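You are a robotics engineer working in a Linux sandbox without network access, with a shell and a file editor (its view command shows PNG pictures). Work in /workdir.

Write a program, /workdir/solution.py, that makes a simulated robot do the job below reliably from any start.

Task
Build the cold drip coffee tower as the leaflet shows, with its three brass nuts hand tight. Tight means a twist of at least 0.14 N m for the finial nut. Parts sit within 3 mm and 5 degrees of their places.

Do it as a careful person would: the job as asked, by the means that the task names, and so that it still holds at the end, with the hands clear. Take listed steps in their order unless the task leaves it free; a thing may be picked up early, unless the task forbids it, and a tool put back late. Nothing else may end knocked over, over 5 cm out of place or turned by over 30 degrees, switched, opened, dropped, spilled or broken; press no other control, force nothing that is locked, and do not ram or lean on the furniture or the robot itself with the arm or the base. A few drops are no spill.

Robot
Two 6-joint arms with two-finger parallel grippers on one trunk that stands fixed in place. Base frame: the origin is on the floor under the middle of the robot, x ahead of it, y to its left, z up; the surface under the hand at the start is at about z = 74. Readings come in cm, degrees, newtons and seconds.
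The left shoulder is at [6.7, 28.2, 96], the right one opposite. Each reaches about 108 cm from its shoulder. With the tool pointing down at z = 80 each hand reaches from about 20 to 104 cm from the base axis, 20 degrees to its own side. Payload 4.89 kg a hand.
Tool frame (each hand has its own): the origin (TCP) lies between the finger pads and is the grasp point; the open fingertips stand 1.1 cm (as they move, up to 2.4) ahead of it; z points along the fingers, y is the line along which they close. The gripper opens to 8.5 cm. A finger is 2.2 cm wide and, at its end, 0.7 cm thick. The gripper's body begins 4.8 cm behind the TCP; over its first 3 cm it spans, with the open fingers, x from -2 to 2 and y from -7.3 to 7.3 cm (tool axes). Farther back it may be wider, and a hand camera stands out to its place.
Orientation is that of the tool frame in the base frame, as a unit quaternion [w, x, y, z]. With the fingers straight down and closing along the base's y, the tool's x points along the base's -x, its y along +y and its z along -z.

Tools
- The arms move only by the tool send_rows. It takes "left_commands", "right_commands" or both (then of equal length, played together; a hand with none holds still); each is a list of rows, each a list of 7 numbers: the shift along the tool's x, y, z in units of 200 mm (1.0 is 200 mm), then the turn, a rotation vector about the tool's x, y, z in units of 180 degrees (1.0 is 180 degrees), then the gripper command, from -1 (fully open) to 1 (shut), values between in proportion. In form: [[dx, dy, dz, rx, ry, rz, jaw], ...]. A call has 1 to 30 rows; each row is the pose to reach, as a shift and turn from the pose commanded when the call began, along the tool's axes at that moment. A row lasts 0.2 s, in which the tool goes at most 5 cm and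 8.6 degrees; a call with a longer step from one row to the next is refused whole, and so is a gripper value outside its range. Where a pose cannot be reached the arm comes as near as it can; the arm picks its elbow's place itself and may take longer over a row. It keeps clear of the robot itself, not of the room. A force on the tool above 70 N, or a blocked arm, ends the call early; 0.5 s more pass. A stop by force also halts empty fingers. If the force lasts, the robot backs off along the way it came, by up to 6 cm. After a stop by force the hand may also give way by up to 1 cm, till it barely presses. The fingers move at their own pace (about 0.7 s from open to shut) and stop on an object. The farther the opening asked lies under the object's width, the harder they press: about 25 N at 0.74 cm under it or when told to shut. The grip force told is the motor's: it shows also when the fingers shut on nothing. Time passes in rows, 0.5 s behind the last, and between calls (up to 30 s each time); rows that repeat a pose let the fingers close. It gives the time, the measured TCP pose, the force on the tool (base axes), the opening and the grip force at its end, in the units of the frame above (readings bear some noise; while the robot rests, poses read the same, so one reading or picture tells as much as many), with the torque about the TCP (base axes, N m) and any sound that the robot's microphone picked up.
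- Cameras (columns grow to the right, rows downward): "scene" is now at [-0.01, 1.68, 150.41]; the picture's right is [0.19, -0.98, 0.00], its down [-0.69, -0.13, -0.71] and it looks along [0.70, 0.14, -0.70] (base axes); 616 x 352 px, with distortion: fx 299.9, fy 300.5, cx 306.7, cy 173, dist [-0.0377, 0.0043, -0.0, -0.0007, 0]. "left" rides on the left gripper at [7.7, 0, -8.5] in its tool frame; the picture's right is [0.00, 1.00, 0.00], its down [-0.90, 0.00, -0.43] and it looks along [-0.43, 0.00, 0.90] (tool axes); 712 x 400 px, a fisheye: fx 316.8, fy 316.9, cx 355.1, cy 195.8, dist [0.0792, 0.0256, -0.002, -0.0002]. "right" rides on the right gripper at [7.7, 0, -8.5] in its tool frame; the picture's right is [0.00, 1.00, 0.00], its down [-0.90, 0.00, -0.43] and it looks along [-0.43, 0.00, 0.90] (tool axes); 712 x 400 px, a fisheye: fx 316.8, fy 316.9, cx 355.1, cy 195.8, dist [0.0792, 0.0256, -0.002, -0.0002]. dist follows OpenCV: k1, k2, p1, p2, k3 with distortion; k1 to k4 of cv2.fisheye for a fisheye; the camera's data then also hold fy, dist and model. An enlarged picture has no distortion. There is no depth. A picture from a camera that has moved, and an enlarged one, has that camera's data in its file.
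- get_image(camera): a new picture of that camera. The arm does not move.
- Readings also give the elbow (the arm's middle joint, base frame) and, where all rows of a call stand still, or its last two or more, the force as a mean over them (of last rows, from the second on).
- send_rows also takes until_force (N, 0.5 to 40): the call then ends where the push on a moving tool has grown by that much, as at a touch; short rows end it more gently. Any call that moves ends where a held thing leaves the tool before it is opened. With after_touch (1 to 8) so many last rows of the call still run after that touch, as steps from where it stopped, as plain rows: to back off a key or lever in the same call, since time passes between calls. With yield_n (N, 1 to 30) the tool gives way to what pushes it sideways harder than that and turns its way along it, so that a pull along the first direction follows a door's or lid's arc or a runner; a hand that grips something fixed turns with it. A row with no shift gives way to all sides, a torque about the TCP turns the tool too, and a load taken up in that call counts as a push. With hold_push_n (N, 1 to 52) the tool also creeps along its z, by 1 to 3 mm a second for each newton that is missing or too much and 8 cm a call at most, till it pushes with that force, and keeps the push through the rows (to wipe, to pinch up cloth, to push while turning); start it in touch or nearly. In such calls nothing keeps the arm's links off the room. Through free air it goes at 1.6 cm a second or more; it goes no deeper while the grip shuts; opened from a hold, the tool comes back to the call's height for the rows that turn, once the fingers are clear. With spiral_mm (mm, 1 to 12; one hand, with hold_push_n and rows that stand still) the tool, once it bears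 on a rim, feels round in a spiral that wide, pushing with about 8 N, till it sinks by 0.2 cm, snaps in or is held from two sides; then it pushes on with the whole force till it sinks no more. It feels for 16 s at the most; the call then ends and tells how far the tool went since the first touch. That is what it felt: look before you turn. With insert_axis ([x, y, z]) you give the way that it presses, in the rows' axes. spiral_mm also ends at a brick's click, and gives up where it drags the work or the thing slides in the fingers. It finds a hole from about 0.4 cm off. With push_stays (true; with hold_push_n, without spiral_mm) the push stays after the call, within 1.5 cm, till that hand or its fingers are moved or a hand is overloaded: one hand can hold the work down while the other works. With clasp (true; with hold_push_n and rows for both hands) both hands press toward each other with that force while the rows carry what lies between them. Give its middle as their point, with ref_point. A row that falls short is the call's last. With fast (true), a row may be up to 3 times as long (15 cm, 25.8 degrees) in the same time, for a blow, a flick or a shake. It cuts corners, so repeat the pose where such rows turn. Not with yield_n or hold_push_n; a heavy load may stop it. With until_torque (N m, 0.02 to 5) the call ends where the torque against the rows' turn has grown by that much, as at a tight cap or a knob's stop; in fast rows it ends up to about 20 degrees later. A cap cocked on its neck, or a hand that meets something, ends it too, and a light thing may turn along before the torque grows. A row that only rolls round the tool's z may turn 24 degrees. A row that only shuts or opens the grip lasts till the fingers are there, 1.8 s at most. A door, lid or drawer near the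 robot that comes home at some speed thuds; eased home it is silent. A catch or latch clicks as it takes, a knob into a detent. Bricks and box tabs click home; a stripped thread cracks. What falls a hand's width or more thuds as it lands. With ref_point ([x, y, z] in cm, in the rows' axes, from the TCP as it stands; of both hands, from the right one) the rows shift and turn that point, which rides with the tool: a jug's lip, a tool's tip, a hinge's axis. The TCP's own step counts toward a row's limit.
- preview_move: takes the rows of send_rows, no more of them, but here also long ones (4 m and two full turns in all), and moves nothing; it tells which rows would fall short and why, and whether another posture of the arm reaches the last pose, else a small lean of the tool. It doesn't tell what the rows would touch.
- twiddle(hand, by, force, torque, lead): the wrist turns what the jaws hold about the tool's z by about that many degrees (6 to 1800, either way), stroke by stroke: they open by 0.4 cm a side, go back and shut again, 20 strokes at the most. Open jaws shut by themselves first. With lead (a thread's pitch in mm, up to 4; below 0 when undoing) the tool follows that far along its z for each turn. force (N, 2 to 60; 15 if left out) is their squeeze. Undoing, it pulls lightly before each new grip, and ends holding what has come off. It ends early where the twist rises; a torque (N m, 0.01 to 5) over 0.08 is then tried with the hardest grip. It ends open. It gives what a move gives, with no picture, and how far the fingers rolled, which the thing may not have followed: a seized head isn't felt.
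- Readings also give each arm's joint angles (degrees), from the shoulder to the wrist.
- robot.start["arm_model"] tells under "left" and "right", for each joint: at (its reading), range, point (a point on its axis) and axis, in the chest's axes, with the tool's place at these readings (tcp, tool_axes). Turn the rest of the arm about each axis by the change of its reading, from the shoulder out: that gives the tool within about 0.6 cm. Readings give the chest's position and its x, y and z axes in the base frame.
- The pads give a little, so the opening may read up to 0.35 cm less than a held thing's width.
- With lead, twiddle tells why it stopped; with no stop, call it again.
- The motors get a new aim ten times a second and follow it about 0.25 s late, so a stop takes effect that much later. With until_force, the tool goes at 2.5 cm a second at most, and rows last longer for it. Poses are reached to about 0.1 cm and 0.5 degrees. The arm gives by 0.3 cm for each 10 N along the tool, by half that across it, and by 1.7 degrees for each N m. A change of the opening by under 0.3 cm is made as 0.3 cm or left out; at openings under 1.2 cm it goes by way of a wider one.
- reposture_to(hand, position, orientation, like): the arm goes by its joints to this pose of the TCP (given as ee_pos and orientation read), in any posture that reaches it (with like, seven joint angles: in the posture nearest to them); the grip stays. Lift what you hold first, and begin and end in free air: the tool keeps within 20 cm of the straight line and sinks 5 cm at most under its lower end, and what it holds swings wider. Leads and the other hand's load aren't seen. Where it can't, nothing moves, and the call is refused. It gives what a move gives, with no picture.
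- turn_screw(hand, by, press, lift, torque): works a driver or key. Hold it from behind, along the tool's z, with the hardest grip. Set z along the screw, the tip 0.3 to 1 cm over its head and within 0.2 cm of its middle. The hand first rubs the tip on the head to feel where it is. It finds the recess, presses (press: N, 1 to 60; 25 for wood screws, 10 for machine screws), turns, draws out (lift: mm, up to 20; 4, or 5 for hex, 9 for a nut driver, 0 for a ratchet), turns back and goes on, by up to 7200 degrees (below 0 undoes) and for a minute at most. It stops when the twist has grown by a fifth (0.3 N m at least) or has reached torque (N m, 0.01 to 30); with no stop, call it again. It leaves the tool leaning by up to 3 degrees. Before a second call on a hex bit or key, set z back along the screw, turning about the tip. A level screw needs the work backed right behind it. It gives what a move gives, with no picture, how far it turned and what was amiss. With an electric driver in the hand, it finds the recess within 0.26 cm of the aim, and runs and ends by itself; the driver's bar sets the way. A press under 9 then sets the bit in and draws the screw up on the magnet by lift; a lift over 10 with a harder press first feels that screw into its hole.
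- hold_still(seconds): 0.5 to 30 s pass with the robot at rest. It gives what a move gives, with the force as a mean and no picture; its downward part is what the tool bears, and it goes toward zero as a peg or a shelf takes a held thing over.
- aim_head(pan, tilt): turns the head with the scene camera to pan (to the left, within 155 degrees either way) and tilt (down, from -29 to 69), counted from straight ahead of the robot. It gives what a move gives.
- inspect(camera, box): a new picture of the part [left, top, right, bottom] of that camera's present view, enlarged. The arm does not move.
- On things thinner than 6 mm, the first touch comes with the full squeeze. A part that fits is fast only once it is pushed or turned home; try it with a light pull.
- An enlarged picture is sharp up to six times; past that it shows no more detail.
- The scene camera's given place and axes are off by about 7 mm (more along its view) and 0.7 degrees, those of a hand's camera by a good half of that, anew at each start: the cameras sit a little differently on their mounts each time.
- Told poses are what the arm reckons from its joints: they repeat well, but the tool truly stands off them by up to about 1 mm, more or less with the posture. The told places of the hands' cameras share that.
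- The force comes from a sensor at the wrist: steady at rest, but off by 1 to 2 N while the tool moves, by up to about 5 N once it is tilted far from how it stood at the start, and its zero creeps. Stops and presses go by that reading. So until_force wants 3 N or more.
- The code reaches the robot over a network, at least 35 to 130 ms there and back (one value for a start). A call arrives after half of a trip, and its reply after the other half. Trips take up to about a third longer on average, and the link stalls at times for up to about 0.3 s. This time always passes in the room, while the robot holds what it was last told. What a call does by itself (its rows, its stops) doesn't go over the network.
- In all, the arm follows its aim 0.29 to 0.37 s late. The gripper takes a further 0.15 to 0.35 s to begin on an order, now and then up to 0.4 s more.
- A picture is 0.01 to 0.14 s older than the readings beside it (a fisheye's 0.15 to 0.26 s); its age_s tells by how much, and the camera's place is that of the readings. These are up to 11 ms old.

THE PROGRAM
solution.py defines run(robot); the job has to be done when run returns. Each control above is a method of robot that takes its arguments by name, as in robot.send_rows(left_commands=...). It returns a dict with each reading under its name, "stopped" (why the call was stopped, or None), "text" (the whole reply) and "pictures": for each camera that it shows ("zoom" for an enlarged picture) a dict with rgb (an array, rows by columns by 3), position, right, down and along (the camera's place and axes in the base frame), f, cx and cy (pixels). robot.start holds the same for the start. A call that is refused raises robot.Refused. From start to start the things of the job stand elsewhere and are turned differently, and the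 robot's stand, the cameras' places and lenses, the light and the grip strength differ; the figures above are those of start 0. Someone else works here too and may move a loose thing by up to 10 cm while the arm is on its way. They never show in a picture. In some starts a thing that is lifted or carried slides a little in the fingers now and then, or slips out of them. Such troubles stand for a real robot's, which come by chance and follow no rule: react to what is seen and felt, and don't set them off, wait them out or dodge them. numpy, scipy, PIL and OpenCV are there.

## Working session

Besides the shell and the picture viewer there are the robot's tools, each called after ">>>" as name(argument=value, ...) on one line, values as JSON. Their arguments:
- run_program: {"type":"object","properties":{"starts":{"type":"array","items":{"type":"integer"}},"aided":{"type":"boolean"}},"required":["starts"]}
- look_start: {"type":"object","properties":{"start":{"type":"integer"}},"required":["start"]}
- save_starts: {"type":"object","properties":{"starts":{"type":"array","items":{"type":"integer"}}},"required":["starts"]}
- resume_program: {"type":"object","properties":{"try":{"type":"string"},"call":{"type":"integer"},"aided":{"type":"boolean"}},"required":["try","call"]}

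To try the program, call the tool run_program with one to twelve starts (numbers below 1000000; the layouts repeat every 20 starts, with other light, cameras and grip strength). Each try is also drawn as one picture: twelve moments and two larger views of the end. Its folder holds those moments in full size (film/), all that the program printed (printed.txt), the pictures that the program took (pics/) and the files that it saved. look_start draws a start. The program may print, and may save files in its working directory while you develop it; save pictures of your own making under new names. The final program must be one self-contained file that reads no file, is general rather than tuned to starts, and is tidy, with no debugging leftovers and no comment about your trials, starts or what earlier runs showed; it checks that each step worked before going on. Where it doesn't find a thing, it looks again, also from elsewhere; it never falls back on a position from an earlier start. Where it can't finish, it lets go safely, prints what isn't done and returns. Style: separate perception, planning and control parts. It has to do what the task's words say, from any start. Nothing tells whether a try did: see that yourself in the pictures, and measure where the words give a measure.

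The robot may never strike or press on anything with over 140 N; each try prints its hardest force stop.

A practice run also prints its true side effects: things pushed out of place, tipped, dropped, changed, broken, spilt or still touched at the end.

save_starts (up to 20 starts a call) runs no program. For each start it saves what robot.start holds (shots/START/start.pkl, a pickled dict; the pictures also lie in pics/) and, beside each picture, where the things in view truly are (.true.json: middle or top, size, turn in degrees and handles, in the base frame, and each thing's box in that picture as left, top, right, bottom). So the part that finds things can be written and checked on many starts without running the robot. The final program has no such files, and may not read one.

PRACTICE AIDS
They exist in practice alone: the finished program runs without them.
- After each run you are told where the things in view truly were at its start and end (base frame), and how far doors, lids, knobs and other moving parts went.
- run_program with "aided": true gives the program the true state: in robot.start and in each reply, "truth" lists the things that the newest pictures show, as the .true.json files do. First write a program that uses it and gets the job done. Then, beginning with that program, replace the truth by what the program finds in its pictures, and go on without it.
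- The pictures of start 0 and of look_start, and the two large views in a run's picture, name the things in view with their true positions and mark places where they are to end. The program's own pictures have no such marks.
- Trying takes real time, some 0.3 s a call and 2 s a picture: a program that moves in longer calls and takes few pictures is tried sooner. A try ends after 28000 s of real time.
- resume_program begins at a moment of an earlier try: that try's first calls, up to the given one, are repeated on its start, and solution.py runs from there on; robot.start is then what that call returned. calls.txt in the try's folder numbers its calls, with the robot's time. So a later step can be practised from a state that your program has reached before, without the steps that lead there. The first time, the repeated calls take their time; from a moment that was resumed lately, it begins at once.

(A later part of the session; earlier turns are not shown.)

>>> run_program(starts=[67,68,69,71,72,73,74,75])

```text
start 67: the program ran to its end; ended at 2516 s after 868 calls; force stops 0; side effects: none; picture: runs/042_start67/film.png
truly, at the start (base frame, cm): tower foot middle [83.5, 16.5, 75.7], turned -89.0 degrees; long column middle [82.5, -13.1, 82.2], turned -82.0 degrees; studded column middle [76.6, -13.9, 81.2], turned -82.0 degrees; long column middle [83.2, -18.3, 82.2], turned -82.0 degrees; studded column middle [77.3, -19.1, 81.2], turned -82.0 degrees; long column middle [83.9, -23.4, 82.2], turned -82.0 degrees; studded column middle [78.0, -24.2, 81.2], turned -82.0 degrees; tower shelf middle [72.4, 43.4, 76.0], turned -85.0 degrees; tower shelf middle [93.5, 39.5, 76.0], turned 72.0 degrees; carafe middle [99.6, 58.5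, 78.0], turned 7.0 degrees; carafe funnel middle [86.5, 54.1, 75.0], turned 77.0 degrees; filter holder middle [67.6, 57.0, 75.5], turned -79.0 degrees; filter disc middle [69.0, -17.3, 75.1], turned -14.0 degrees; amber grounds barrel middle [70.0, -1.3, 76.9], turned 55.0 degrees; drip spreader middle [93.0, -23.9, 74.8], turned -21.0 degrees; drip valve middle [100.6, 3.2, 75.7], turned 35.0 degrees
truly, at the end (base frame, cm): tower foot middle [74.4, 7.4, 75.7], turned -109.0 degrees; long column middle [79.4, 5.6, 83.2], turned -108.0 degrees; studded column middle [68.7, 3.6, 95.2], turned -21.0 degrees; long column middle [72.3, 13.8, 83.2], turned 70.0 degrees; studded column middle [79.4, 5.6, 95.2], turned -16.0 degrees; long column middle [68.7, 3.6, 83.2], turned 69.0 degrees; studded column middle [72.4, 13.8, 95.2], turned -111.0 degrees; tower shelf middle [75.0, 7.2, 88.4], turned -109.0 degrees; tower shelf middle [75.0, 7.2, 99.6], turned -109.0 degrees; carafe middle [73.6, 7.6, 80.0], turned -23.0 degrees; carafe funnel middle [73.5, 7.7, 84.1], turned 37.0 degrees; filter holder middle [73.5, 7.7, 89.0], turned -128.0 degrees; filter disc middle [73.4, 7.6, 90.5], turned 7.0 degrees; amber grounds barrel middle [73.5, 7.7, 92.7], turned 65.0 degrees; drip spreader middle [73.5, 7.7, 95.7], turned 10.0 degrees; drip valve middle [73.5, 7.7, 100.5], turned -55.0 degrees
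89 Setback: the fingers didn't get hold of the foot
309 Setback: the studded column slipped out of the fingers
325 Setback: the studded column isn't where it should be
343 Setback: the studded column isn't where it should be
361 Setback: the studded column isn't where it should be
384 Setback: the fingers didn't get hold of the studded column
403 Setback: the studded column isn't where it should be
420 Setback: the studded column isn't where it should be
461 Setback: the studded column isn't where it should be
868 The tower stands, with its three nuts tight.

start 68: the program ran to its end; ended at 2051 s after 765 calls; force stops 0; side effects: none; picture: runs/042_start68/film.png
truly, at the start (base frame, cm): tower foot middle [87.7, 3.8, 75.7], turned -90.0 degrees; long column middle [85.6, -27.2, 82.2], turned -87.0 degrees; studded column middle [79.6, -27.5, 81.2], turned -87.0 degrees; long column middle [85.9, -32.4, 82.2], turned -87.0 degrees; studded column middle [79.9, -32.7, 81.2], turned -87.0 degrees; long column middle [86.2, -37.5, 82.2], turned -87.0 degrees; studded column middle [80.3, -37.9, 81.2], turned -87.0 degrees; tower shelf middle [67.0, 31.6, 75.5], turned -97.0 degrees; tower shelf middle [85.2, 24.0, 76.0], turned -160.0 degrees; carafe middle [90.4, 41.2, 78.0], turned 25.0 degrees; carafe funnel middle [79.4, 39.5, 75.0], turned 145.0 degrees; filter holder middle [63.7, 46.0, 75.5], turned 104.0 degrees; filter disc middle [65.9, 3.6, 75.1], turned -168.0 degrees; amber grounds barrel middle [73.3, -45.4, 76.9], turned -82.0 degrees; drip spreader middle [104.9, -8.0, 74.8], turned 1.0 degrees; drip valve middle [68.5, -32.1, 75.7], turned 109.0 degrees
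truly, at the end (base frame, cm): tower foot middle [74.8, -8.2, 75.7], turned -100.0 degrees; long column middle [71.7, -2.2, 83.2], turned -9.0 degrees; studded column middle [71.7, -2.2, 95.2], turned 81.0 degrees; long column middle [69.9, -12.8, 83.2], turned 79.0 degrees; studded column middle [80.1, -9.1, 95.2], turned -10.0 degrees; long column middle [80.1, -9.1, 83.2], turned -10.0 degrees; studded column middle [69.9, -12.9, 95.2], turned -11.0 degrees; tower shelf middle [75.5, -8.3, 99.6], turned -100.0 degrees; tower shelf middle [75.4, -8.3, 88.4], turned -100.0 degrees; carafe middle [73.9, -8.1, 80.0], turned -27.0 degrees; carafe funnel middle [73.8, -8.0, 84.1], turned 100.0 degrees; filter holder middle [73.8, -8.0, 89.0], turned 69.0 degrees; filter disc middle [73.8, -7.9, 90.5], turned -177.0 degrees; amber grounds barrel middle [73.8, -8.0, 92.7], turned -52.0 degrees; drip spreader middle [73.8, -8.1, 95.7], turned -100.0 degrees; drip valve middle [73.9, -8.1, 100.5], turned 99.0 degrees
124 Setback: the carafe isn't where it should be
227 Setback: the shelf slipped out of the fingers
765 The tower stands, with its three nuts tight.

start 69: the program ran to its end; ended at 2240 s after 782 calls; force stops 0; side effects: none; picture: runs/042_start69/film.png
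truly, at the start (base frame, cm): tower foot middle [86.7, 18.9, 75.7], turned -88.0 degrees; long column middle [83.7, -13.6, 82.2], turned -82.0 degrees; studded column middle [77.7, -14.4, 81.2], turned -82.0 degrees; long column middle [84.3, -18.8, 82.2], turned -82.0 degrees; studded column middle [78.4, -19.6, 81.2], turned -82.0 degrees; long column middle [85.0, -23.9, 82.2], turned -82.0 degrees; studded column middle [79.1, -24.7, 81.2], turned -82.0 degrees; tower shelf middle [69.3, 38.4, 76.0], turned 170.0 degrees; tower shelf middle [87.9, 38.9, 76.0], turned -90.0 degrees; carafe middle [85.3, 56.9, 78.0], turned -32.0 degrees; carafe funnel middle [95.4, 51.8, 75.0], turned -76.0 degrees; filter holder middle [70.0, 57.3, 75.5], turned -178.0 degrees; filter disc middle [68.8, 7.0, 75.1], turned 171.0 degrees; amber grounds barrel middle [94.7, -5.8, 76.9], turned 56.0 degrees; drip spreader middle [65.2, -25.3, 74.8], turned -1.0 degrees; drip valve middle [81.1, -3.3, 75.7], turned 180.0 degrees
truly, at the end (base frame, cm): tower foot middle [73.6, 10.4, 75.7], turned -104.0 degrees; long column middle [71.0, 16.6, 83.3], turned -105.0 degrees; studded column middle [71.0, 16.7, 95.2], turned -105.0 degrees; long column middle [78.8, 9.1, 83.3], turned -104.0 degrees; studded column middle [79.7, -9.5, 77.4], turned -175.0 degrees; long column middle [68.4, 6.1, 83.3], turned 75.0 degrees; studded column middle [68.4, 6.1, 95.2], turned 76.0 degrees; tower shelf middle [85.6, 59.6, 74.6], turned 0.0 degrees; tower shelf middle [74.2, 10.2, 88.4], turned -104.0 degrees; carafe middle [72.7, 10.7, 80.0], turned -66.0 degrees; carafe funnel middle [72.7, 10.6, 84.1], turned -130.0 degrees; filter holder middle [72.7, 10.5, 89.1], turned 134.0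 degrees; filter disc middle [72.7, 10.5, 90.5], turned 167.0 degrees; amber grounds barrel middle [72.7, 10.5, 92.7], turned 71.0 degrees; drip spreader middle [72.6, 10.5, 95.8], turned 21.0 degrees; drip valve middle [81.1, -3.2, 75.7], turned 180.0 degrees
272 Setback: the spreader slipped out of the fingers
387 Setback: the studded column slipped out of the fingers
589 Setback: the studded column isn't where it should be
780 Stopped: the studded column can't be found
782 Not done: studded column, shelf, nut, nut, nut, valve, water glass, lid

start 71: the program ran to its end; ended at 1669 s after 601 calls; force stops 0; side effects: none; picture: runs/042_start71/film.png
truly, at the start (base frame, cm): tower foot middle [77.2, 13.3, 75.7], turned 157.0 degrees; long column middle [84.5, -17.7, 82.2], turned -76.0 degrees; studded column middle [78.7, -19.1, 81.2], turned -76.0 degrees; long column middle [85.8, -22.7, 82.2], turned -76.0 degrees; studded column middle [79.9, -24.2, 81.2], turned -76.0 degrees; long column middle [87.0, -27.8, 82.2], turned -76.0 degrees; studded column middle [81.1, -29.2, 81.2], turned -76.0 degrees; tower shelf middle [73.3, 33.5, 76.0], turned 14.0 degrees; tower shelf middle [94.7, 33.0, 76.0], turned -86.0 degrees; carafe middle [85.8, 52.5, 78.0], turned 169.0 degrees; carafe funnel middle [64.3, 48.2, 75.0], turned -87.0 degrees; filter holder middle [73.0, 49.2, 75.5], turned -147.0 degrees; filter disc middle [92.6, 9.0, 75.1], turned 0.0 degrees; amber grounds barrel middle [99.7, -19.1, 76.9], turned 36.0 degrees; drip spreader middle [66.7, -25.7, 74.8], turned 161.0 degrees; drip valve middle [64.0, -8.3, 75.7], turned -129.0 degrees
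truly, at the end (base frame, cm): tower foot middle [74.7, 10.2, 75.7], turned 152.0 degrees; long column middle [81.3, 11.3, 83.2], turned -30.0 degrees; studded column middle [81.3, 11.3, 95.2], turned -121.0 degrees; long column middle [71.8, 16.3, 83.2], turned -27.0 degrees; studded column middle [71.8, 16.3, 95.2], turned 63.0 degrees; long column middle [72.2, 5.5, 83.2], turned 63.0 degrees; studded column middle [72.2, 5.5, 95.2], turned 66.0 degrees; tower shelf middle [74.4, 9.7, 99.6], turned 152.0 degrees; tower shelf middle [74.4, 9.6, 88.4], turned 152.0 degrees; carafe middle [75.1, 11.0, 80.0], turned 129.0 degrees; carafe funnel middle [75.1, 11.1, 84.1], turned -124.0 degrees; filter holder middle [75.1, 11.0, 89.0], turned -165.0 degrees; filter disc middle [75.0, 11.0, 90.5], turned 23.0 degrees; amber grounds barrel middle [75.1, 11.0, 92.7], turned 63.0 degrees; drip spreader middle [75.2, 11.0, 95.7], turned -176.0 degrees; drip valve middle [75.1, 11.1, 100.5], turned -112.0 degrees
601 The tower stands, with its three nuts tight.

start 72: the program ran to its end; ended at 1722 s after 633 calls; force stops 0; side effects: none; picture: runs/042_start72/film.png
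truly, at the start (base frame, cm): tower foot middle [82.4, 10.7, 75.7], turned 93.0 degrees; long column middle [91.4, -19.1, 82.2], turned -71.0 degrees; studded column middle [85.7, -21.1, 81.2], turned -71.0 degrees; long column middle [93.0, -24.1, 82.2], turned -71.0 degrees; studded column middle [87.3, -26.0, 81.2], turned -71.0 degrees; long column middle [94.7, -29.0, 82.2], turned -71.0 degrees; studded column middle [89.0, -30.9, 81.2], turned -71.0 degrees; tower shelf middle [68.0, 33.6, 76.0], turned -20.0 degrees; tower shelf middle [88.2, 33.6, 76.0], turned 92.0 degrees; carafe middle [83.3, 47.5, 78.0], turned -166.0 degrees; carafe funnel middle [79.7, 61.3, 75.0], turned -129.0 degrees; filter holder middle [68.4, 57.6, 75.5], turned -60.0 degrees; filter disc middle [94.2, -8.8, 75.1], turned -135.0 degrees; amber grounds barrel middle [67.7, 8.0, 76.9], turned -60.0 degrees; drip spreader middle [65.9, -21.3, 74.8], turned -77.0 degrees; drip valve middle [70.3, -7.9, 75.7], turned 128.0 degrees
truly, at the end (base frame, cm): tower foot middle [74.0, 9.2, 75.7], turned 98.0 degrees; long column middle [68.8, 8.5, 83.2], turned 7.0 degrees; studded column middle [77.3, 15.1, 95.2], turned -82.0 degrees; long column middle [78.8, 4.4, 83.2], turned 96.0 degrees; studded column middle [78.8, 4.4, 95.2], turned 96.0 degrees; long column middle [77.3, 15.1, 83.2], turned -82.0 degrees; studded column middle [68.8, 8.5, 95.2], turned 6.0 degrees; tower shelf middle [73.4, 9.2, 99.6], turned 98.0 degrees; tower shelf middle [73.4, 9.1, 88.4], turned 98.0 degrees; carafe middle [74.9, 9.3, 80.0], turned 171.0 degrees; carafe funnel middle [75.0, 9.3, 84.1], turned 179.0 degrees; filter holder middle [74.9, 9.3, 89.0], turned -82.0 degrees; filter disc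 middle [74.9, 9.2, 90.5], turned -118.0 degrees; amber grounds barrel middle [74.9, 9.4, 92.7], turned -62.0 degrees; drip spreader middle [74.9, 9.4, 95.7], turned -49.0 degrees; drip valve middle [74.9, 9.3, 100.5], turned 116.0 degrees
633 The tower stands, with its three nuts tight.

start 73: the program ran to its end; ended at 1726 s after 629 calls; force stops 0; side effects: none; picture: runs/042_start73/film.png
truly, at the start (base frame, cm): tower foot middle [79.0, 24.2, 75.7], turned 101.0 degrees; long column middle [84.8, -3.6, 82.2], turned -82.0 degrees; studded column middle [78.8, -4.5, 81.2], turned -82.0 degrees; long column middle [85.5, -8.8, 82.2], turned -82.0 degrees; studded column middle [79.6, -9.6, 81.2], turned -82.0 degrees; long column middle [86.3, -13.9, 82.2], turned -82.0 degrees; studded column middle [80.3, -14.8, 81.2], turned -82.0 degrees; tower shelf middle [74.8, 43.1, 76.0], turned -83.0 degrees; tower shelf middle [92.6, 43.5, 76.0], turned -85.0 degrees; carafe middle [89.2, 62.0, 78.0], turned -75.0 degrees; carafe funnel middle [79.3, 57.1, 75.0], turned -17.0 degrees; filter holder middle [69.0, 62.7, 75.5], turned -178.0 degrees; filter disc middle [65.2, 29.8, 75.1], turned -151.0 degrees; amber grounds barrel middle [99.3, -9.7, 76.9], turned 167.0 degrees; drip spreader middle [76.9, -24.4, 74.8], turned 132.0 degrees; drip valve middle [104.9, 8.7, 75.7], turned 103.0 degrees
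truly, at the end (base frame, cm): tower foot middle [71.7, 20.9, 75.7], turned 109.0 degrees; long column middle [77.3, 17.1, 83.2], turned -72.0 degrees; studded column middle [66.8, 19.1, 95.2], turned 17.0 degrees; long column middle [73.8, 27.3, 83.2], turned -161.0 degrees; studded column middle [77.3, 17.1, 95.2], turned -73.0 degrees; long column middle [66.7, 19.1, 83.2], turned -161.0 degrees; studded column middle [73.8, 27.3, 95.2], turned -70.0 degrees; tower shelf middle [71.2, 20.6, 88.4], turned 109.0 degrees; tower shelf middle [71.2, 20.7, 99.6], turned 109.0 degrees; carafe middle [72.6, 21.2, 80.0], turned -105.0 degrees; carafe funnel middle [72.6, 21.2, 84.1], turned -57.0 degrees; filter holder middle [72.6, 21.1, 89.0], turned 171.0 degrees; filter disc middle [72.6, 21.1, 90.5], turned -163.0 degrees; amber grounds barrel middle [72.6, 21.1, 92.7], turned -164.0 degrees; drip spreader middle [72.6, 21.0, 95.7], turned 171.0 degrees; drip valve middle [72.6, 21.2, 100.5], turned 92.0 degrees
629 The tower stands, with its three nuts tight.

start 74: the program ran to its end; ended at 1797 s after 670 calls; force stops 0; side effects: none; picture: runs/042_start74/film.png
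truly, at the start (base frame, cm): tower foot middle [78.4, 20.0, 75.7], turned -91.0 degrees; long column middle [81.3, -9.4, 82.2], turned -72.0 degrees; studded column middle [75.6, -11.3, 81.2], turned -72.0 degrees; long column middle [82.9, -14.4, 82.2], turned -72.0 degrees; studded column middle [77.2, -16.3, 81.2], turned -72.0 degrees; long column middle [84.5, -19.3, 82.2], turned -72.0 degrees; studded column middle [78.8, -21.2, 81.2], turned -72.0 degrees; tower shelf middle [70.0, 37.0, 76.0], turned -90.0 degrees; tower shelf middle [87.8, 38.0, 76.0], turned -88.0 degrees; carafe middle [77.6, 53.8, 78.0], turned -94.0 degrees; carafe funnel middle [65.3, 51.8, 75.0], turned 117.0 degrees; filter holder middle [92.7, 53.2, 75.5], turned 127.0 degrees; filter disc middle [94.5, -17.9, 75.1], turned -9.0 degrees; amber grounds barrel middle [65.8, 5.9, 76.9], turned -40.0 degrees; drip spreader middle [90.4, -30.5, 74.8], turned 153.0 degrees; drip valve middle [95.9, 15.2, 75.7], turned -68.0 degrees
truly, at the end (base frame, cm): tower foot middle [72.2, 14.8, 75.7], turned -97.0 degrees; long column middle [77.5, 14.2, 83.2], turned -6.0 degrees; studded column middle [77.5, 14.1, 95.2], turned -5.0 degrees; long column middle [68.8, 20.6, 83.2], turned -8.0 degrees; studded column middle [68.8, 20.6, 95.2], turned -8.0 degrees; long column middle [67.6, 9.9, 83.2], turned 81.0 degrees; studded column middle [67.5, 9.9, 95.2], turned 81.0 degrees; tower shelf middle [72.8, 14.7, 99.6], turned -97.0 degrees; tower shelf middle [72.9, 14.7, 88.4], turned -97.0 degrees; carafe middle [71.3, 14.9, 80.0], turned -121.0 degrees; carafe funnel middle [71.3, 14.9, 84.1], turned 90.0 degrees; filter holder middle [71.3, 14.9, 89.0], turned 95.0 degrees;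 filter disc middle [71.3, 14.9, 90.5], turned 27.0 degrees; amber grounds barrel middle [71.3, 14.9, 92.7], turned -26.0 degrees; drip spreader middle [71.3, 14.9, 95.7], turned -164.0 degrees; drip valve middle [71.4, 14.9, 100.5], turned -36.0 degrees
74 Setback: the nut slipped out of the fingers
122 Setback: the carafe isn't where it should be
670 The tower stands, with its three nuts tight.

start 75: the program ran to its end; ended at 1095 s after 422 calls; force stops 0; side effects: cd nut0 is still touched; cd shelf1 is still touched; picture: runs/042_start75/film.png
truly, at the start (base frame, cm): tower foot middle [86.7, 20.0, 75.7], turned -90.0 degrees; long column middle [90.0, -14.8, 82.2], turned -88.0 degrees; studded column middle [84.0, -14.9, 81.2], turned -88.0 degrees; long column middle [90.2, -19.9, 82.2], turned -88.0 degrees; studded column middle [84.2, -20.1, 81.2], turned -88.0 degrees; long column middle [90.3, -25.1, 82.2], turned -88.0 degrees; studded column middle [84.3, -25.3, 81.2], turned -88.0 degrees; tower shelf middle [73.8, 39.4, 76.0], turned 81.0 degrees; tower shelf middle [97.5, 37.0, 76.0], turned -89.0 degrees; carafe middle [92.3, 52.1, 78.0], turned -89.0 degrees; carafe funnel middle [89.2, 61.9, 75.0], turned 163.0 degrees; filter holder middle [70.7, 60.5, 75.5], turned -36.0 degrees; filter disc middle [73.4, -29.5, 75.1], turned -134.0 degrees; amber grounds barrel middle [103.6, -18.0, 76.9], turned -123.0 degrees; drip spreader middle [71.9, -15.7, 74.8], turned 114.0 degrees; drip valve middle [68.6, 8.2, 75.7], turned -143.0 degrees
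truly, at the end (base frame, cm): tower foot middle [74.9, 6.5, 75.7], turned -91.0 degrees; long column middle [80.2, 6.4, 83.2], turned -91.0 degrees; studded column middle [70.7, 1.2, 95.2], turned -91.0 degrees; long column middle [70.9, 12.0, 83.2], turned -91.0 degrees; studded column middle [73.9, 20.8, 76.3], turned -88.0 degrees; long column middle [70.7, 1.2, 83.2], turned -91.0 degrees; studded column middle [80.2, 6.4, 95.2], turned -91.0 degrees; tower shelf middle [75.5, 6.5, 88.4], turned -91.0 degrees; tower shelf middle [78.7, 22.9, 82.1], turned -89.0 degrees; carafe middle [74.0, 6.5, 80.0], turned -120.0 degrees; carafe funnel middle [74.1, 6.5, 84.1], turned 132.0 degrees; filter holder middle [74.0, 6.6, 89.0], turned -66.0 degrees; filter disc middle [74.0, 6.5, 90.5], turned -94.0 degrees; amber grounds barrel middle [74.0, 6.5, 92.7], turned -107.0 degrees; drip spreader middle [74.1, 6.5, 95.7], turned 137.0 degrees; drip valve middle [83.3, -6.8, 75.7], turned -122.0 degrees
400 Setback: the nut has come off its stud
421 Setback: the shelf isn't where it should be
422 Setback: the nut slipped out of the fingers
422 Setback: the left arm finds no free way
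422 Setback: the left arm finds no free way
422 Setback: the left arm finds no free way
422 Setback: the left arm finds no free way
422 Setback: the left arm finds no free way
422 Setback: the left arm finds no free way
422 Setback: the left arm finds no free way
422 Stopped: the same setback comes again and again
422 Stopped: the left arm finds no free way
422 Not done: nut, nut, nut, valve, water glass, lid
```

```bash
cd /workdir; grep -n -A200 "FIT shelf" runs/042_start75/debug.txt | awk '/FIT shelf/{c++} c>=2' | cut -c1-210 | head -90
```

```text
216:[339 t=878 cpu=52] FIT shelf left pitch 0 from [95.9  37.1  75.35] to [73.87  9.1  99.  ]
217-   see#342 shelf* at [73.97  9.17 87.8 ] moved [ 0.09  0.07 -0.  ] rot [0.   0.   0.17] score 0.78
218-   see#344 shelf at [95.92 37.09 75.38] moved [ 0.02 -0.01  0.03] rot [-0.42 -0.8   0.13] score 0.96
219-   feel#346 free off [ 0.04 -0.05 -0.07] F [-0.1  0.5 -0.1] T [-0.08 -0.01  0.03]
220-   grip 2.10 -> 3.19 24N F [-0.7  0.3  0.4]
221-   carry#350 t=916.0 [93. 37. 89.] [87. 24. 89.] [ 87.  24. 108.] [ 71.   9. 108.]
222-   held#351 shelf slip [ 0.04 -0.04 -0.05 -0.07  0.04 -0.15] score 0.75
223-   feel#353 free off [-0.   -0.01  0.02] F [ 0.  -0.1 -1.8] T [0.01 0.05 0.03]
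224-   feel#355 touch off [-0.01 -0.02  2.45] F [-0.4  0.4  0.2] T [-0.04 -0.03  0.02]
225-   proud 0.46 side [ 0.   -0.01]
226-   feel#357 touch off [-0.02 -0.04  2.46] F [-0.5  0.2  0.1] T [-0.02 -0.05  0.02]
227-   peck 0.47 at [74.06  9.11 99.47]
228-   feel#359 touch off [0.   0.02 2.46] F [-0.3 -0.3  0.3] T [-0.03 -0.04 -0.01]
229-   peck 0.45 at [74.02  9.28 99.45]
230-   feel#361 touch off [ 0.02 -0.07  2.45] F [ 0.1  0.  -0.6] T [-0.06  0.05  0.01]
231-   peck 0.45 at [73.94  9.2  99.45]
232-   feel#363 touch off [0.04 0.01 2.46] F [ 1.2  0.2 -0.1] T [-0.06  0.11  0.01]
233-   peck 0.46 at [73.9   9.18 99.46]
234-   feel#365 touch off [-0.02  0.02  2.43] F [ 0.3  0.  -0.4] T [-0.03  0.02  0.01]
235-   peck 0.43 at [73.9   9.09 99.43]
236-   see#368 shelf at [73.94  9.13 98.97] moved [-0.03 -0.05 -0.03] rot [ 0.27 -0.06  0.06] score 0.84
237-[368 t=955 cpu=55] FIT nut left pitch 15 from [85.6  44.94 74.  ] to [ 71.21  14.75 100.77]
238-   see#371 nut at [85.6  44.84 74.  ] moved [-0.  -0.1  0. ] rot [ 0. -0. -0.] score 1.00
239-   feel#373 free off [-0.02  0.   -0.01] F [ 1.3 -0.3 -0.7] T [0.04 0.14 0.06]
240-   grip 1.10 -> 2.12 25N F [ 0.7 -0.3 -0.6]
241-   carry#376 t=982.2 [80. 26. 80.] [ 80.  26. 108.] [ 71.  15. 108.]
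242-   held#377 nut slip [ 0.04  0.04  0.03  0.   -0.28 -0.  ] score 0.65
243-   see#377 shelf* at [73.92  9.19 99.  ] moved [-0.01  0.06  0.  ] rot [-0.    0.   -0.19] score 0.70
244-   feel#379 free off [ 0.01 -0.03 -0.02] F [ 0.   0.6 -1.1] T [-0.11 -0.01  0.02]
245-   feel#381 touch off [-0.03 -0.05  2.01] F [ 0.3 -0.1 -0.1] T [-0.06 -0.01  0.02]
246-   proud 0.01 side [-0.01 -0.05]
247-   see#384 nut* at [ 71.26  14.8  100.77] moved [ 0.04 -0.02  0.  ] rot [-0. -0. -0.] score 0.97
248-[384 t=995] TIGHTEN [ 71.26  14.8  100.77]
249-   see#387 nut* at [ 71.31  14.83 100.77] moved [0.05 0.03 0.  ] rot [ 0.  0. -0.] score 0.92
250-   feel#391 free off [-0.01  0.03  0.02] F [ 0.1  0.7 -0.2] T [-0.12  0.    0.02]
251-   grip 1.10 -> 2.21 23N F [ 0.   0.6 -0.1]
252-   stroke#394 259 False at [ 71.28  14.83 102.92] F [-0.4 -0.9  9.6] T [-0.07 -0.1   0.04]
253-   feel#397 free off [ 0.02 -0.01 -0.12] F [-0.7  0.5 -0.7] T [-0.12  0.   -0.01]
254-!! Setback: the nut has come off its stud
255-   search nut from [ 71.31  14.83 100.77]
256-   strayed nut [403, 407, 410] cpu=63 ['at [ 71.16  14.69 101.5 ] tilt 0 score 0.39', 'at [ 71.09  14.7  102.07] tilt 0 score 0.38', 'at [ 71.21  14.73 101.88] tilt 3~ score 0.38']
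257-   see#413 nut at [ 71.18  14.68 100.2 ] moved [ 0.02 -0.01  0.  ] rot [-0.  0. -0.] score 0.60
258-   tumbled#413 at [ 71.18  14.68 101.52] tilt 0 score 0.65
259-[413 t=1069 cpu=65] FIT nut left pitch 0 from [ 71.18  14.68 100.2 ] to [ 71.21  14.82 100.77]
260-   see#415 nut at [ 71.39  14.62 100.2 ] moved [ 0.22 -0.06  0.  ] rot [-0.  0. -0.] score 0.66
261-   tumbled#415 at [ 71.38  14.64 101.52] tilt 0 score 0.66
262-   feel#417 free off [ 0.05 -0.01 -0.05] F [-0.5  0.7 -0.7] T [-0.1  -0.09  0.01]
263-   grip 1.10 -> 2.12 22N F [-0.3  0.4 -0.8]
264-   carry#420 t=1089.5 [ 71.  15. 108.] [ 71.  15. 108.]
265-   held#421 nut slip [-0.1   0.03 -0.03  0.    0.53 -0.  ] score 0.44
266-   see#421 shelf* at [73.67  9.09 99.  ] moved [-0.25 -0.1  -0.  ] rot [-0.    0.   -0.03] score 0.12
267-   see#421 shelf* at [73.35  9.57 99.  ] moved [-0.57  0.37  0.  ] rot [0.   0.   1.43] score 0.15
268-!! Setback: the shelf isn't where it should be
269-   STOP 422 send_rows stopped in row 20 (left hand): the held thing left the tool; the commanded pose is now the measured one
270-!! Setback: the nut slipped out of the fingers
271-!! Setback: the left arm finds no free way
272-!! Setback: the left arm finds no free way
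273-!! Setback: the left arm finds no free way
274-!! Setback: the left arm finds no free way
275-!! Setback: the left arm finds no free way
276-!! Setback: the left arm finds no free way
277-!! Setback: the left arm finds no free way
278-!! Stopped: the same setback comes again and again
279-!! Stopped: the left arm finds no free way
280-!! Not done: nut, nut, nut, valve, water glass, lid
```

View /workdir/runs/042_start75/film.png

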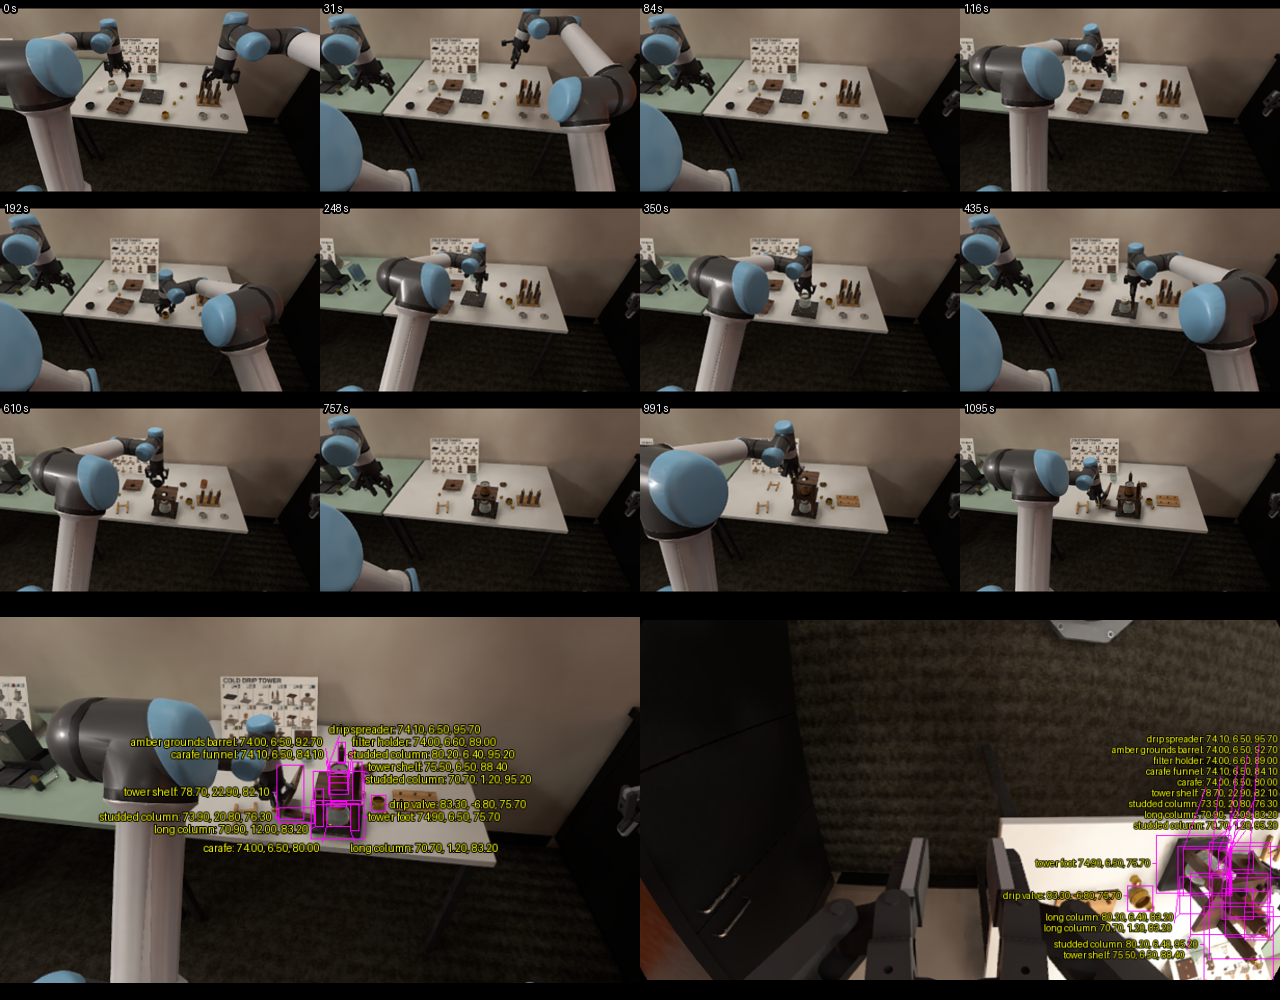

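```bash
cd /workdir; kill $(cat /tmp/memlog.pid) 2>/dev/null; wc -l dev/src/*.py; cat dev/src/68_handle.py
```

```text
   156 dev/src/00_head.py
   186 dev/src/10_models.py
   119 dev/src/15_solids.py
   254 dev/src/20_camera.py
   296 dev/src/30_find.py
    95 dev/src/35_measure.py
    77 dev/src/40_arm.py
   134 dev/src/45_room.py
   316 dev/src/50_grasp.py
   130 dev/src/55_tow.py
    97 dev/src/58_steps.py
   156 dev/src/60_hand.py
   133 dev/src/65_scout.py
   195 dev/src/68_handle.py
   125 dev/src/70_job.py
  2469 total


PECKS = np.r_[ring(0.11, 0, 6), ring(0.21, 0, 10)]
NUT_PRESS, NUT_SEATED, NUT_TORQUE = 10.0, 0.1, 0.2
HALF_STROKE, LEAST_RUN, LAST_TURN, MOST_RUN = 130, 1300, 1950, 3600


class Fitter:
    """Carries out moves, and checks each by touch and by sight."""

    def __init__(self, hands, scout, room):
        self.hands, self.scout, self.room, self.runs = hands, scout, room, Counter()

    def expect(self, view, thing, *withins):
        if not any(self.scout.confirm(view, thing, within) for within in withins):
            raise Setback(f"the {thing.kind} isn't where it should be", thing)

    def take(self, move):
        """Closes the fingers on a thing."""
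        hand, thing, grasp, planned = self.hands.turn_to(move.hand), move.thing, move.grasp, move.taking
        hand.opening = min(grasp.gape, WIDE_OPEN)
        self.room.failures.append(planned)
        self.hands.travel(hand, planned @ shift(z=-grasp.back_off))
        self.expect(hand.look(thing.outline()), thing, 1.0)
        if angle_between(planned, move.taking) > 10:
            raise Setback(f"the {thing.kind} lies otherwise than it seemed")
        hand.glide(move.taking @ shift(z=-grasp.back_off))
        hand.feel(move.taking, 0.4)
        there = np.linalg.norm(place_of(move.taking - hand.tool)) < 0.4
        if there:
            hand.grip(grasp.squeeze)
        if not there or not grasp.holds(hand.width):
            self.withdraw(hand, grasp)
            raise Setback(f"the fingers didn't get hold of the {thing.kind}", thing)
        self.room.failures.pop()
        return hand

    def withdraw(self, hand, grasp):
        hand.grip(grasp.gape)
        hand.glide(hand.tool @ shift(z=-grasp.back_off))

    def lift(self, move):
        hand, thing = self.take(move), move.thing
        if thing.kind == "shelf" and thing.pose[2, 3] > TABLE_Z + 0.4:
            self.room.table.add_clutter(thing, self.room.things)
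        hand.move, hand.hold, move.spin, thing.leans = move, inverse(move.grasp.tool), np.eye(4), False
        lifted = shift(z=first_lift(thing.kind)) @ hand.tool
        hand.glide(lifted, way_out(move, lifted), stride=0.8)
        return hand

    def check_grip(self, hand, view):
        """Notes how the held thing really sits in the fingers."""
        seen = in_the_fingers(view, hand.move.thing.kind, inverse(hand.move.grasp.tool))
        if seen.score > GLIMPSED:
            hand.hold = inverse(view.tool) @ seen.pose

    def touch_down(self, hand, seat):
        """Lowers the held thing till it bears; returns how high over its seat that was."""
        hand.feel(shift(z=-2) @ seat @ inverse(hand.hold), 0.15)
        return (hand.move.thing.pose - seat)[2, 3]

    def lower(self, hand, seat, depth):
        """Brings the held thing just over the rim of its seat, and from there to a touch."""
        goal = seat @ inverse(hand.hold)
        hand.glide(shift(z=depth + 2.0) @ goal)
        if hand.feel(shift(z=depth + 0.6) @ goal, 0.3):
            return (hand.move.thing.pose - seat)[2, 3]
        hand.glide(shift(z=depth + 0.45) @ goal)
        return self.touch_down(hand, seat)

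    def peck(self, hand, seat, proud):
        """Lifts a thing that bears on a rim, and lowers it anew toward a seat."""
        hand.glide(shift(z=0.5) @ hand.tool, shift(z=proud + 0.5) @ seat @ inverse(hand.hold), stride=0.5)
        return self.touch_down(hand, seat)

    def let_go(self, hand, grasp, hover):
        hand.move = None
        hand.grip(grasp.width + RELEASE_OPENING)
        hand.glide(shift(z=hover) @ hand.tool, stride=1.0)

    def set_down(self, hand, move):
        """Sets the held thing on the table."""
        thing, hover = move.thing, hover_height(move.thing.kind)
        self.hands.travel(hand, move.over_seat(hover))
        self.check_grip(hand, hand.look(thing.outline()))
        if self.lower(hand, move.seat, 0) > 1.0:
            self.room.table.add_clutter(Thing(thing.kind, move.seat))
            hand.glide(move.over_seat(hover))
            raise Setback(f"something lies where the {thing.kind} was to stand")
        thing.pose = landing(thing.kind, move.seat)
        self.let_go(hand, move.grasp, hover)
        self.expect(hand.look(thing.outline()), thing, 1.0)

    def park(self, move):
        self.set_down(self.lift(move), move)

    def draw(self, move, leg):
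        """Draws the foot along by a peg or a column, and sees how far it came."""
        hand, foot = self.take(move), move.thing
        hand.send([pose @ move.spin @ move.grasp.tool for pose in leg])
        self.room.move_tower(leg[-1])
        self.withdraw(hand, move.grasp)
        view, screens = hand.look(foot.outline()), self.scout.screens_round(foot)
        self.room.move_tower(best_first(standing(view, Thing("foot", pose), 1.2, screens) for pose in leg[::-3])[0].pose)
        self.expect(view, foot, 0.3)

    def insert(self, hand, move, stage, spin):
        """Brings the held part onto its seat, looking anew before each try; returns the seat."""
        thing, base, home = move.thing, base_of(self.room, stage), min(0.45, 0.55 * stage.depth)
        for yaw, pecks in ((0, 6), (0.5, 16), (-0.5, 16)):
            self.hands.travel(hand, move.over_seat(stage.hover))
            view = hand.look(thing.outline() if thing.kind == "shelf" else np.r_[thing.outline(), base.outline()])
            self.check_grip(hand, view)
            if thing.kind != "shelf" and (hand.hold @ move.grasp.tool)[2, 3] > 0.35 * height_of(thing.kind):
                raise Setback(f"the {thing.kind} has slid too far down in the fingers")
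            if thing.kind != "shelf":
                self.expect(view, base, 0.3, 1.2)
            seat = seat_of(self.room, stage) @ spin
            proud = self.lower(hand, seat @ turn(z=yaw), stage.depth)
            for offset in PECKS[:pecks]:
                if home < proud < stage.depth + 0.5:
                    proud = self.peck(hand, shift(*offset) @ seat @ turn(z=yaw), proud)
            if -0.9 < proud <= home:
                return seat
            hand.glide(shift(z=stage.hover - proud) @ hand.tool, stride=0.5)
        self.room.failures.append(move.over_seat(0))
        raise Setback(f"the {thing.kind} doesn't go home")

    def check_seated(self, hand, thing):
        """Makes sure by sight that a part has stayed where it was let go."""
        seat, thing.built_in = thing.pose, thing.kind != "shelf"
        for view in itertools.chain([hand.look(thing.outline())], self.scout.close_ups(thing, 3)):
            thing.pose = seat
            if self.scout.confirm(view, thing, 0.3) and is_seated(thing, seat):
                thing.pose, thing.built_in = shift(z=(seat - thing.pose)[2, 3]) @ level(thing.pose), True
                return
        thing.built_in = False
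        raise Setback(f"the {thing.kind} isn't on its seat", thing if thing.pose is seat else None)

    def fit(self, move, stage):
        """Builds a part into the tower."""
        thing, base, spin = move.thing, base_of(self.room, stage), inverse(seat_of(self.room, stage)) @ move.seat
        if thing.kind == "shelf" and apart(thing.pose, base.pose) > 5:
            # A held shelf hides what it is set on, so that is measured first.
            view = self.hands.reach(move.hand, move.over_seat(stage.hover)).look(base.outline())
            self.expect(view, base, 0.3, 1.2)
        hand = self.lift(move)
        thing.pose = self.insert(hand, move, stage, spin)
        self.let_go(hand, move.grasp, stage.hover)
        self.check_seated(hand, thing)

    def wound_back(self, hand, nut, height):
        """The tool's pose so high over a hold on a nut, with a whole stroke of the wrist ahead of it."""
        tool = shift(z=height) @ nut.pose @ NUT_GRASP.tool
        return tool @ turn(z=self.room.arms[hand.name].angles(tool)[5] - HALF_STROKE)

    def regrip(self, hand, nut, height):
        """Lets go of a nut on its stud, winds the wrist back, and grips anew."""
        hand.grip(NUT_GRASP.width + RELEASE_OPENING)
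        hand.roll(np.linspace(0, self.room.arms[hand.name].angles(hand.tool)[5] - HALF_STROKE, 15))
        hand.feel(self.wound_back(hand, nut, height), 0.4)
        hand.grip(NUT_GRASP.squeeze)
        if not NUT_GRASP.holds(hand.width):
            self.withdraw(hand, NUT_GRASP)
            nut.built_in, self.runs[nut] = False, 0
            raise Setback("the nut has come off its stud", nut)

    def stroke(self, hand, nut):
        """Turns a nut on, with a press that keeps its column from turning along; tells whether it seated."""
        arm, pace = self.room.arms[hand.name], 10 if self.runs[nut] < LAST_TURN else 6
        first = arm.angles(hand.tool)[5]
        # Unpressed, the column follows the nut: it is taken to the front of its play, and from there back to square.
        hand.roll([7, 14, 14, 14, 9])
        angles = np.arange(ROWS_A_CALL - 4) * pace
        stop = hand.roll([0, 0, 0, *angles], hold_push_n=NUT_PRESS, until_torque=NUT_SEATED)
        self.runs[nut] += max(first - arm.angles(hand.tool)[5], 60)
        return bool(stop)

    def tighten(self, nut):
        """Screws down a nut that sits on its stud; it has to come tight after its full run of thread."""
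        hand = self.hands.turn_to(tightening_hand(self.room, nut))
        hand.opening = NUT_GRASP.gape
        self.hands.travel(hand, self.wound_back(hand, nut, 4))
        self.scout.confirm(hand.look(nut.outline()), nut, 0.3)
        hand.glide(self.wound_back(hand, nut, 3))
        resists = False
        while not resists and self.runs[nut] < MOST_RUN:
            self.regrip(hand, nut, 0.05)
            if self.stroke(hand, nut):
                self.regrip(hand, nut, 0.15 - THREAD_RUN)
                resists = hand.twist(NUT_TORQUE)
        self.let_go(hand, NUT_GRASP, 5)
        if not resists or self.runs[nut] < LEAST_RUN:
            raise Mishap("a nut doesn't run down its thread")
        nut.pose, nut.tight = shift(z=-THREAD_RUN) @ nut.pose, True
```

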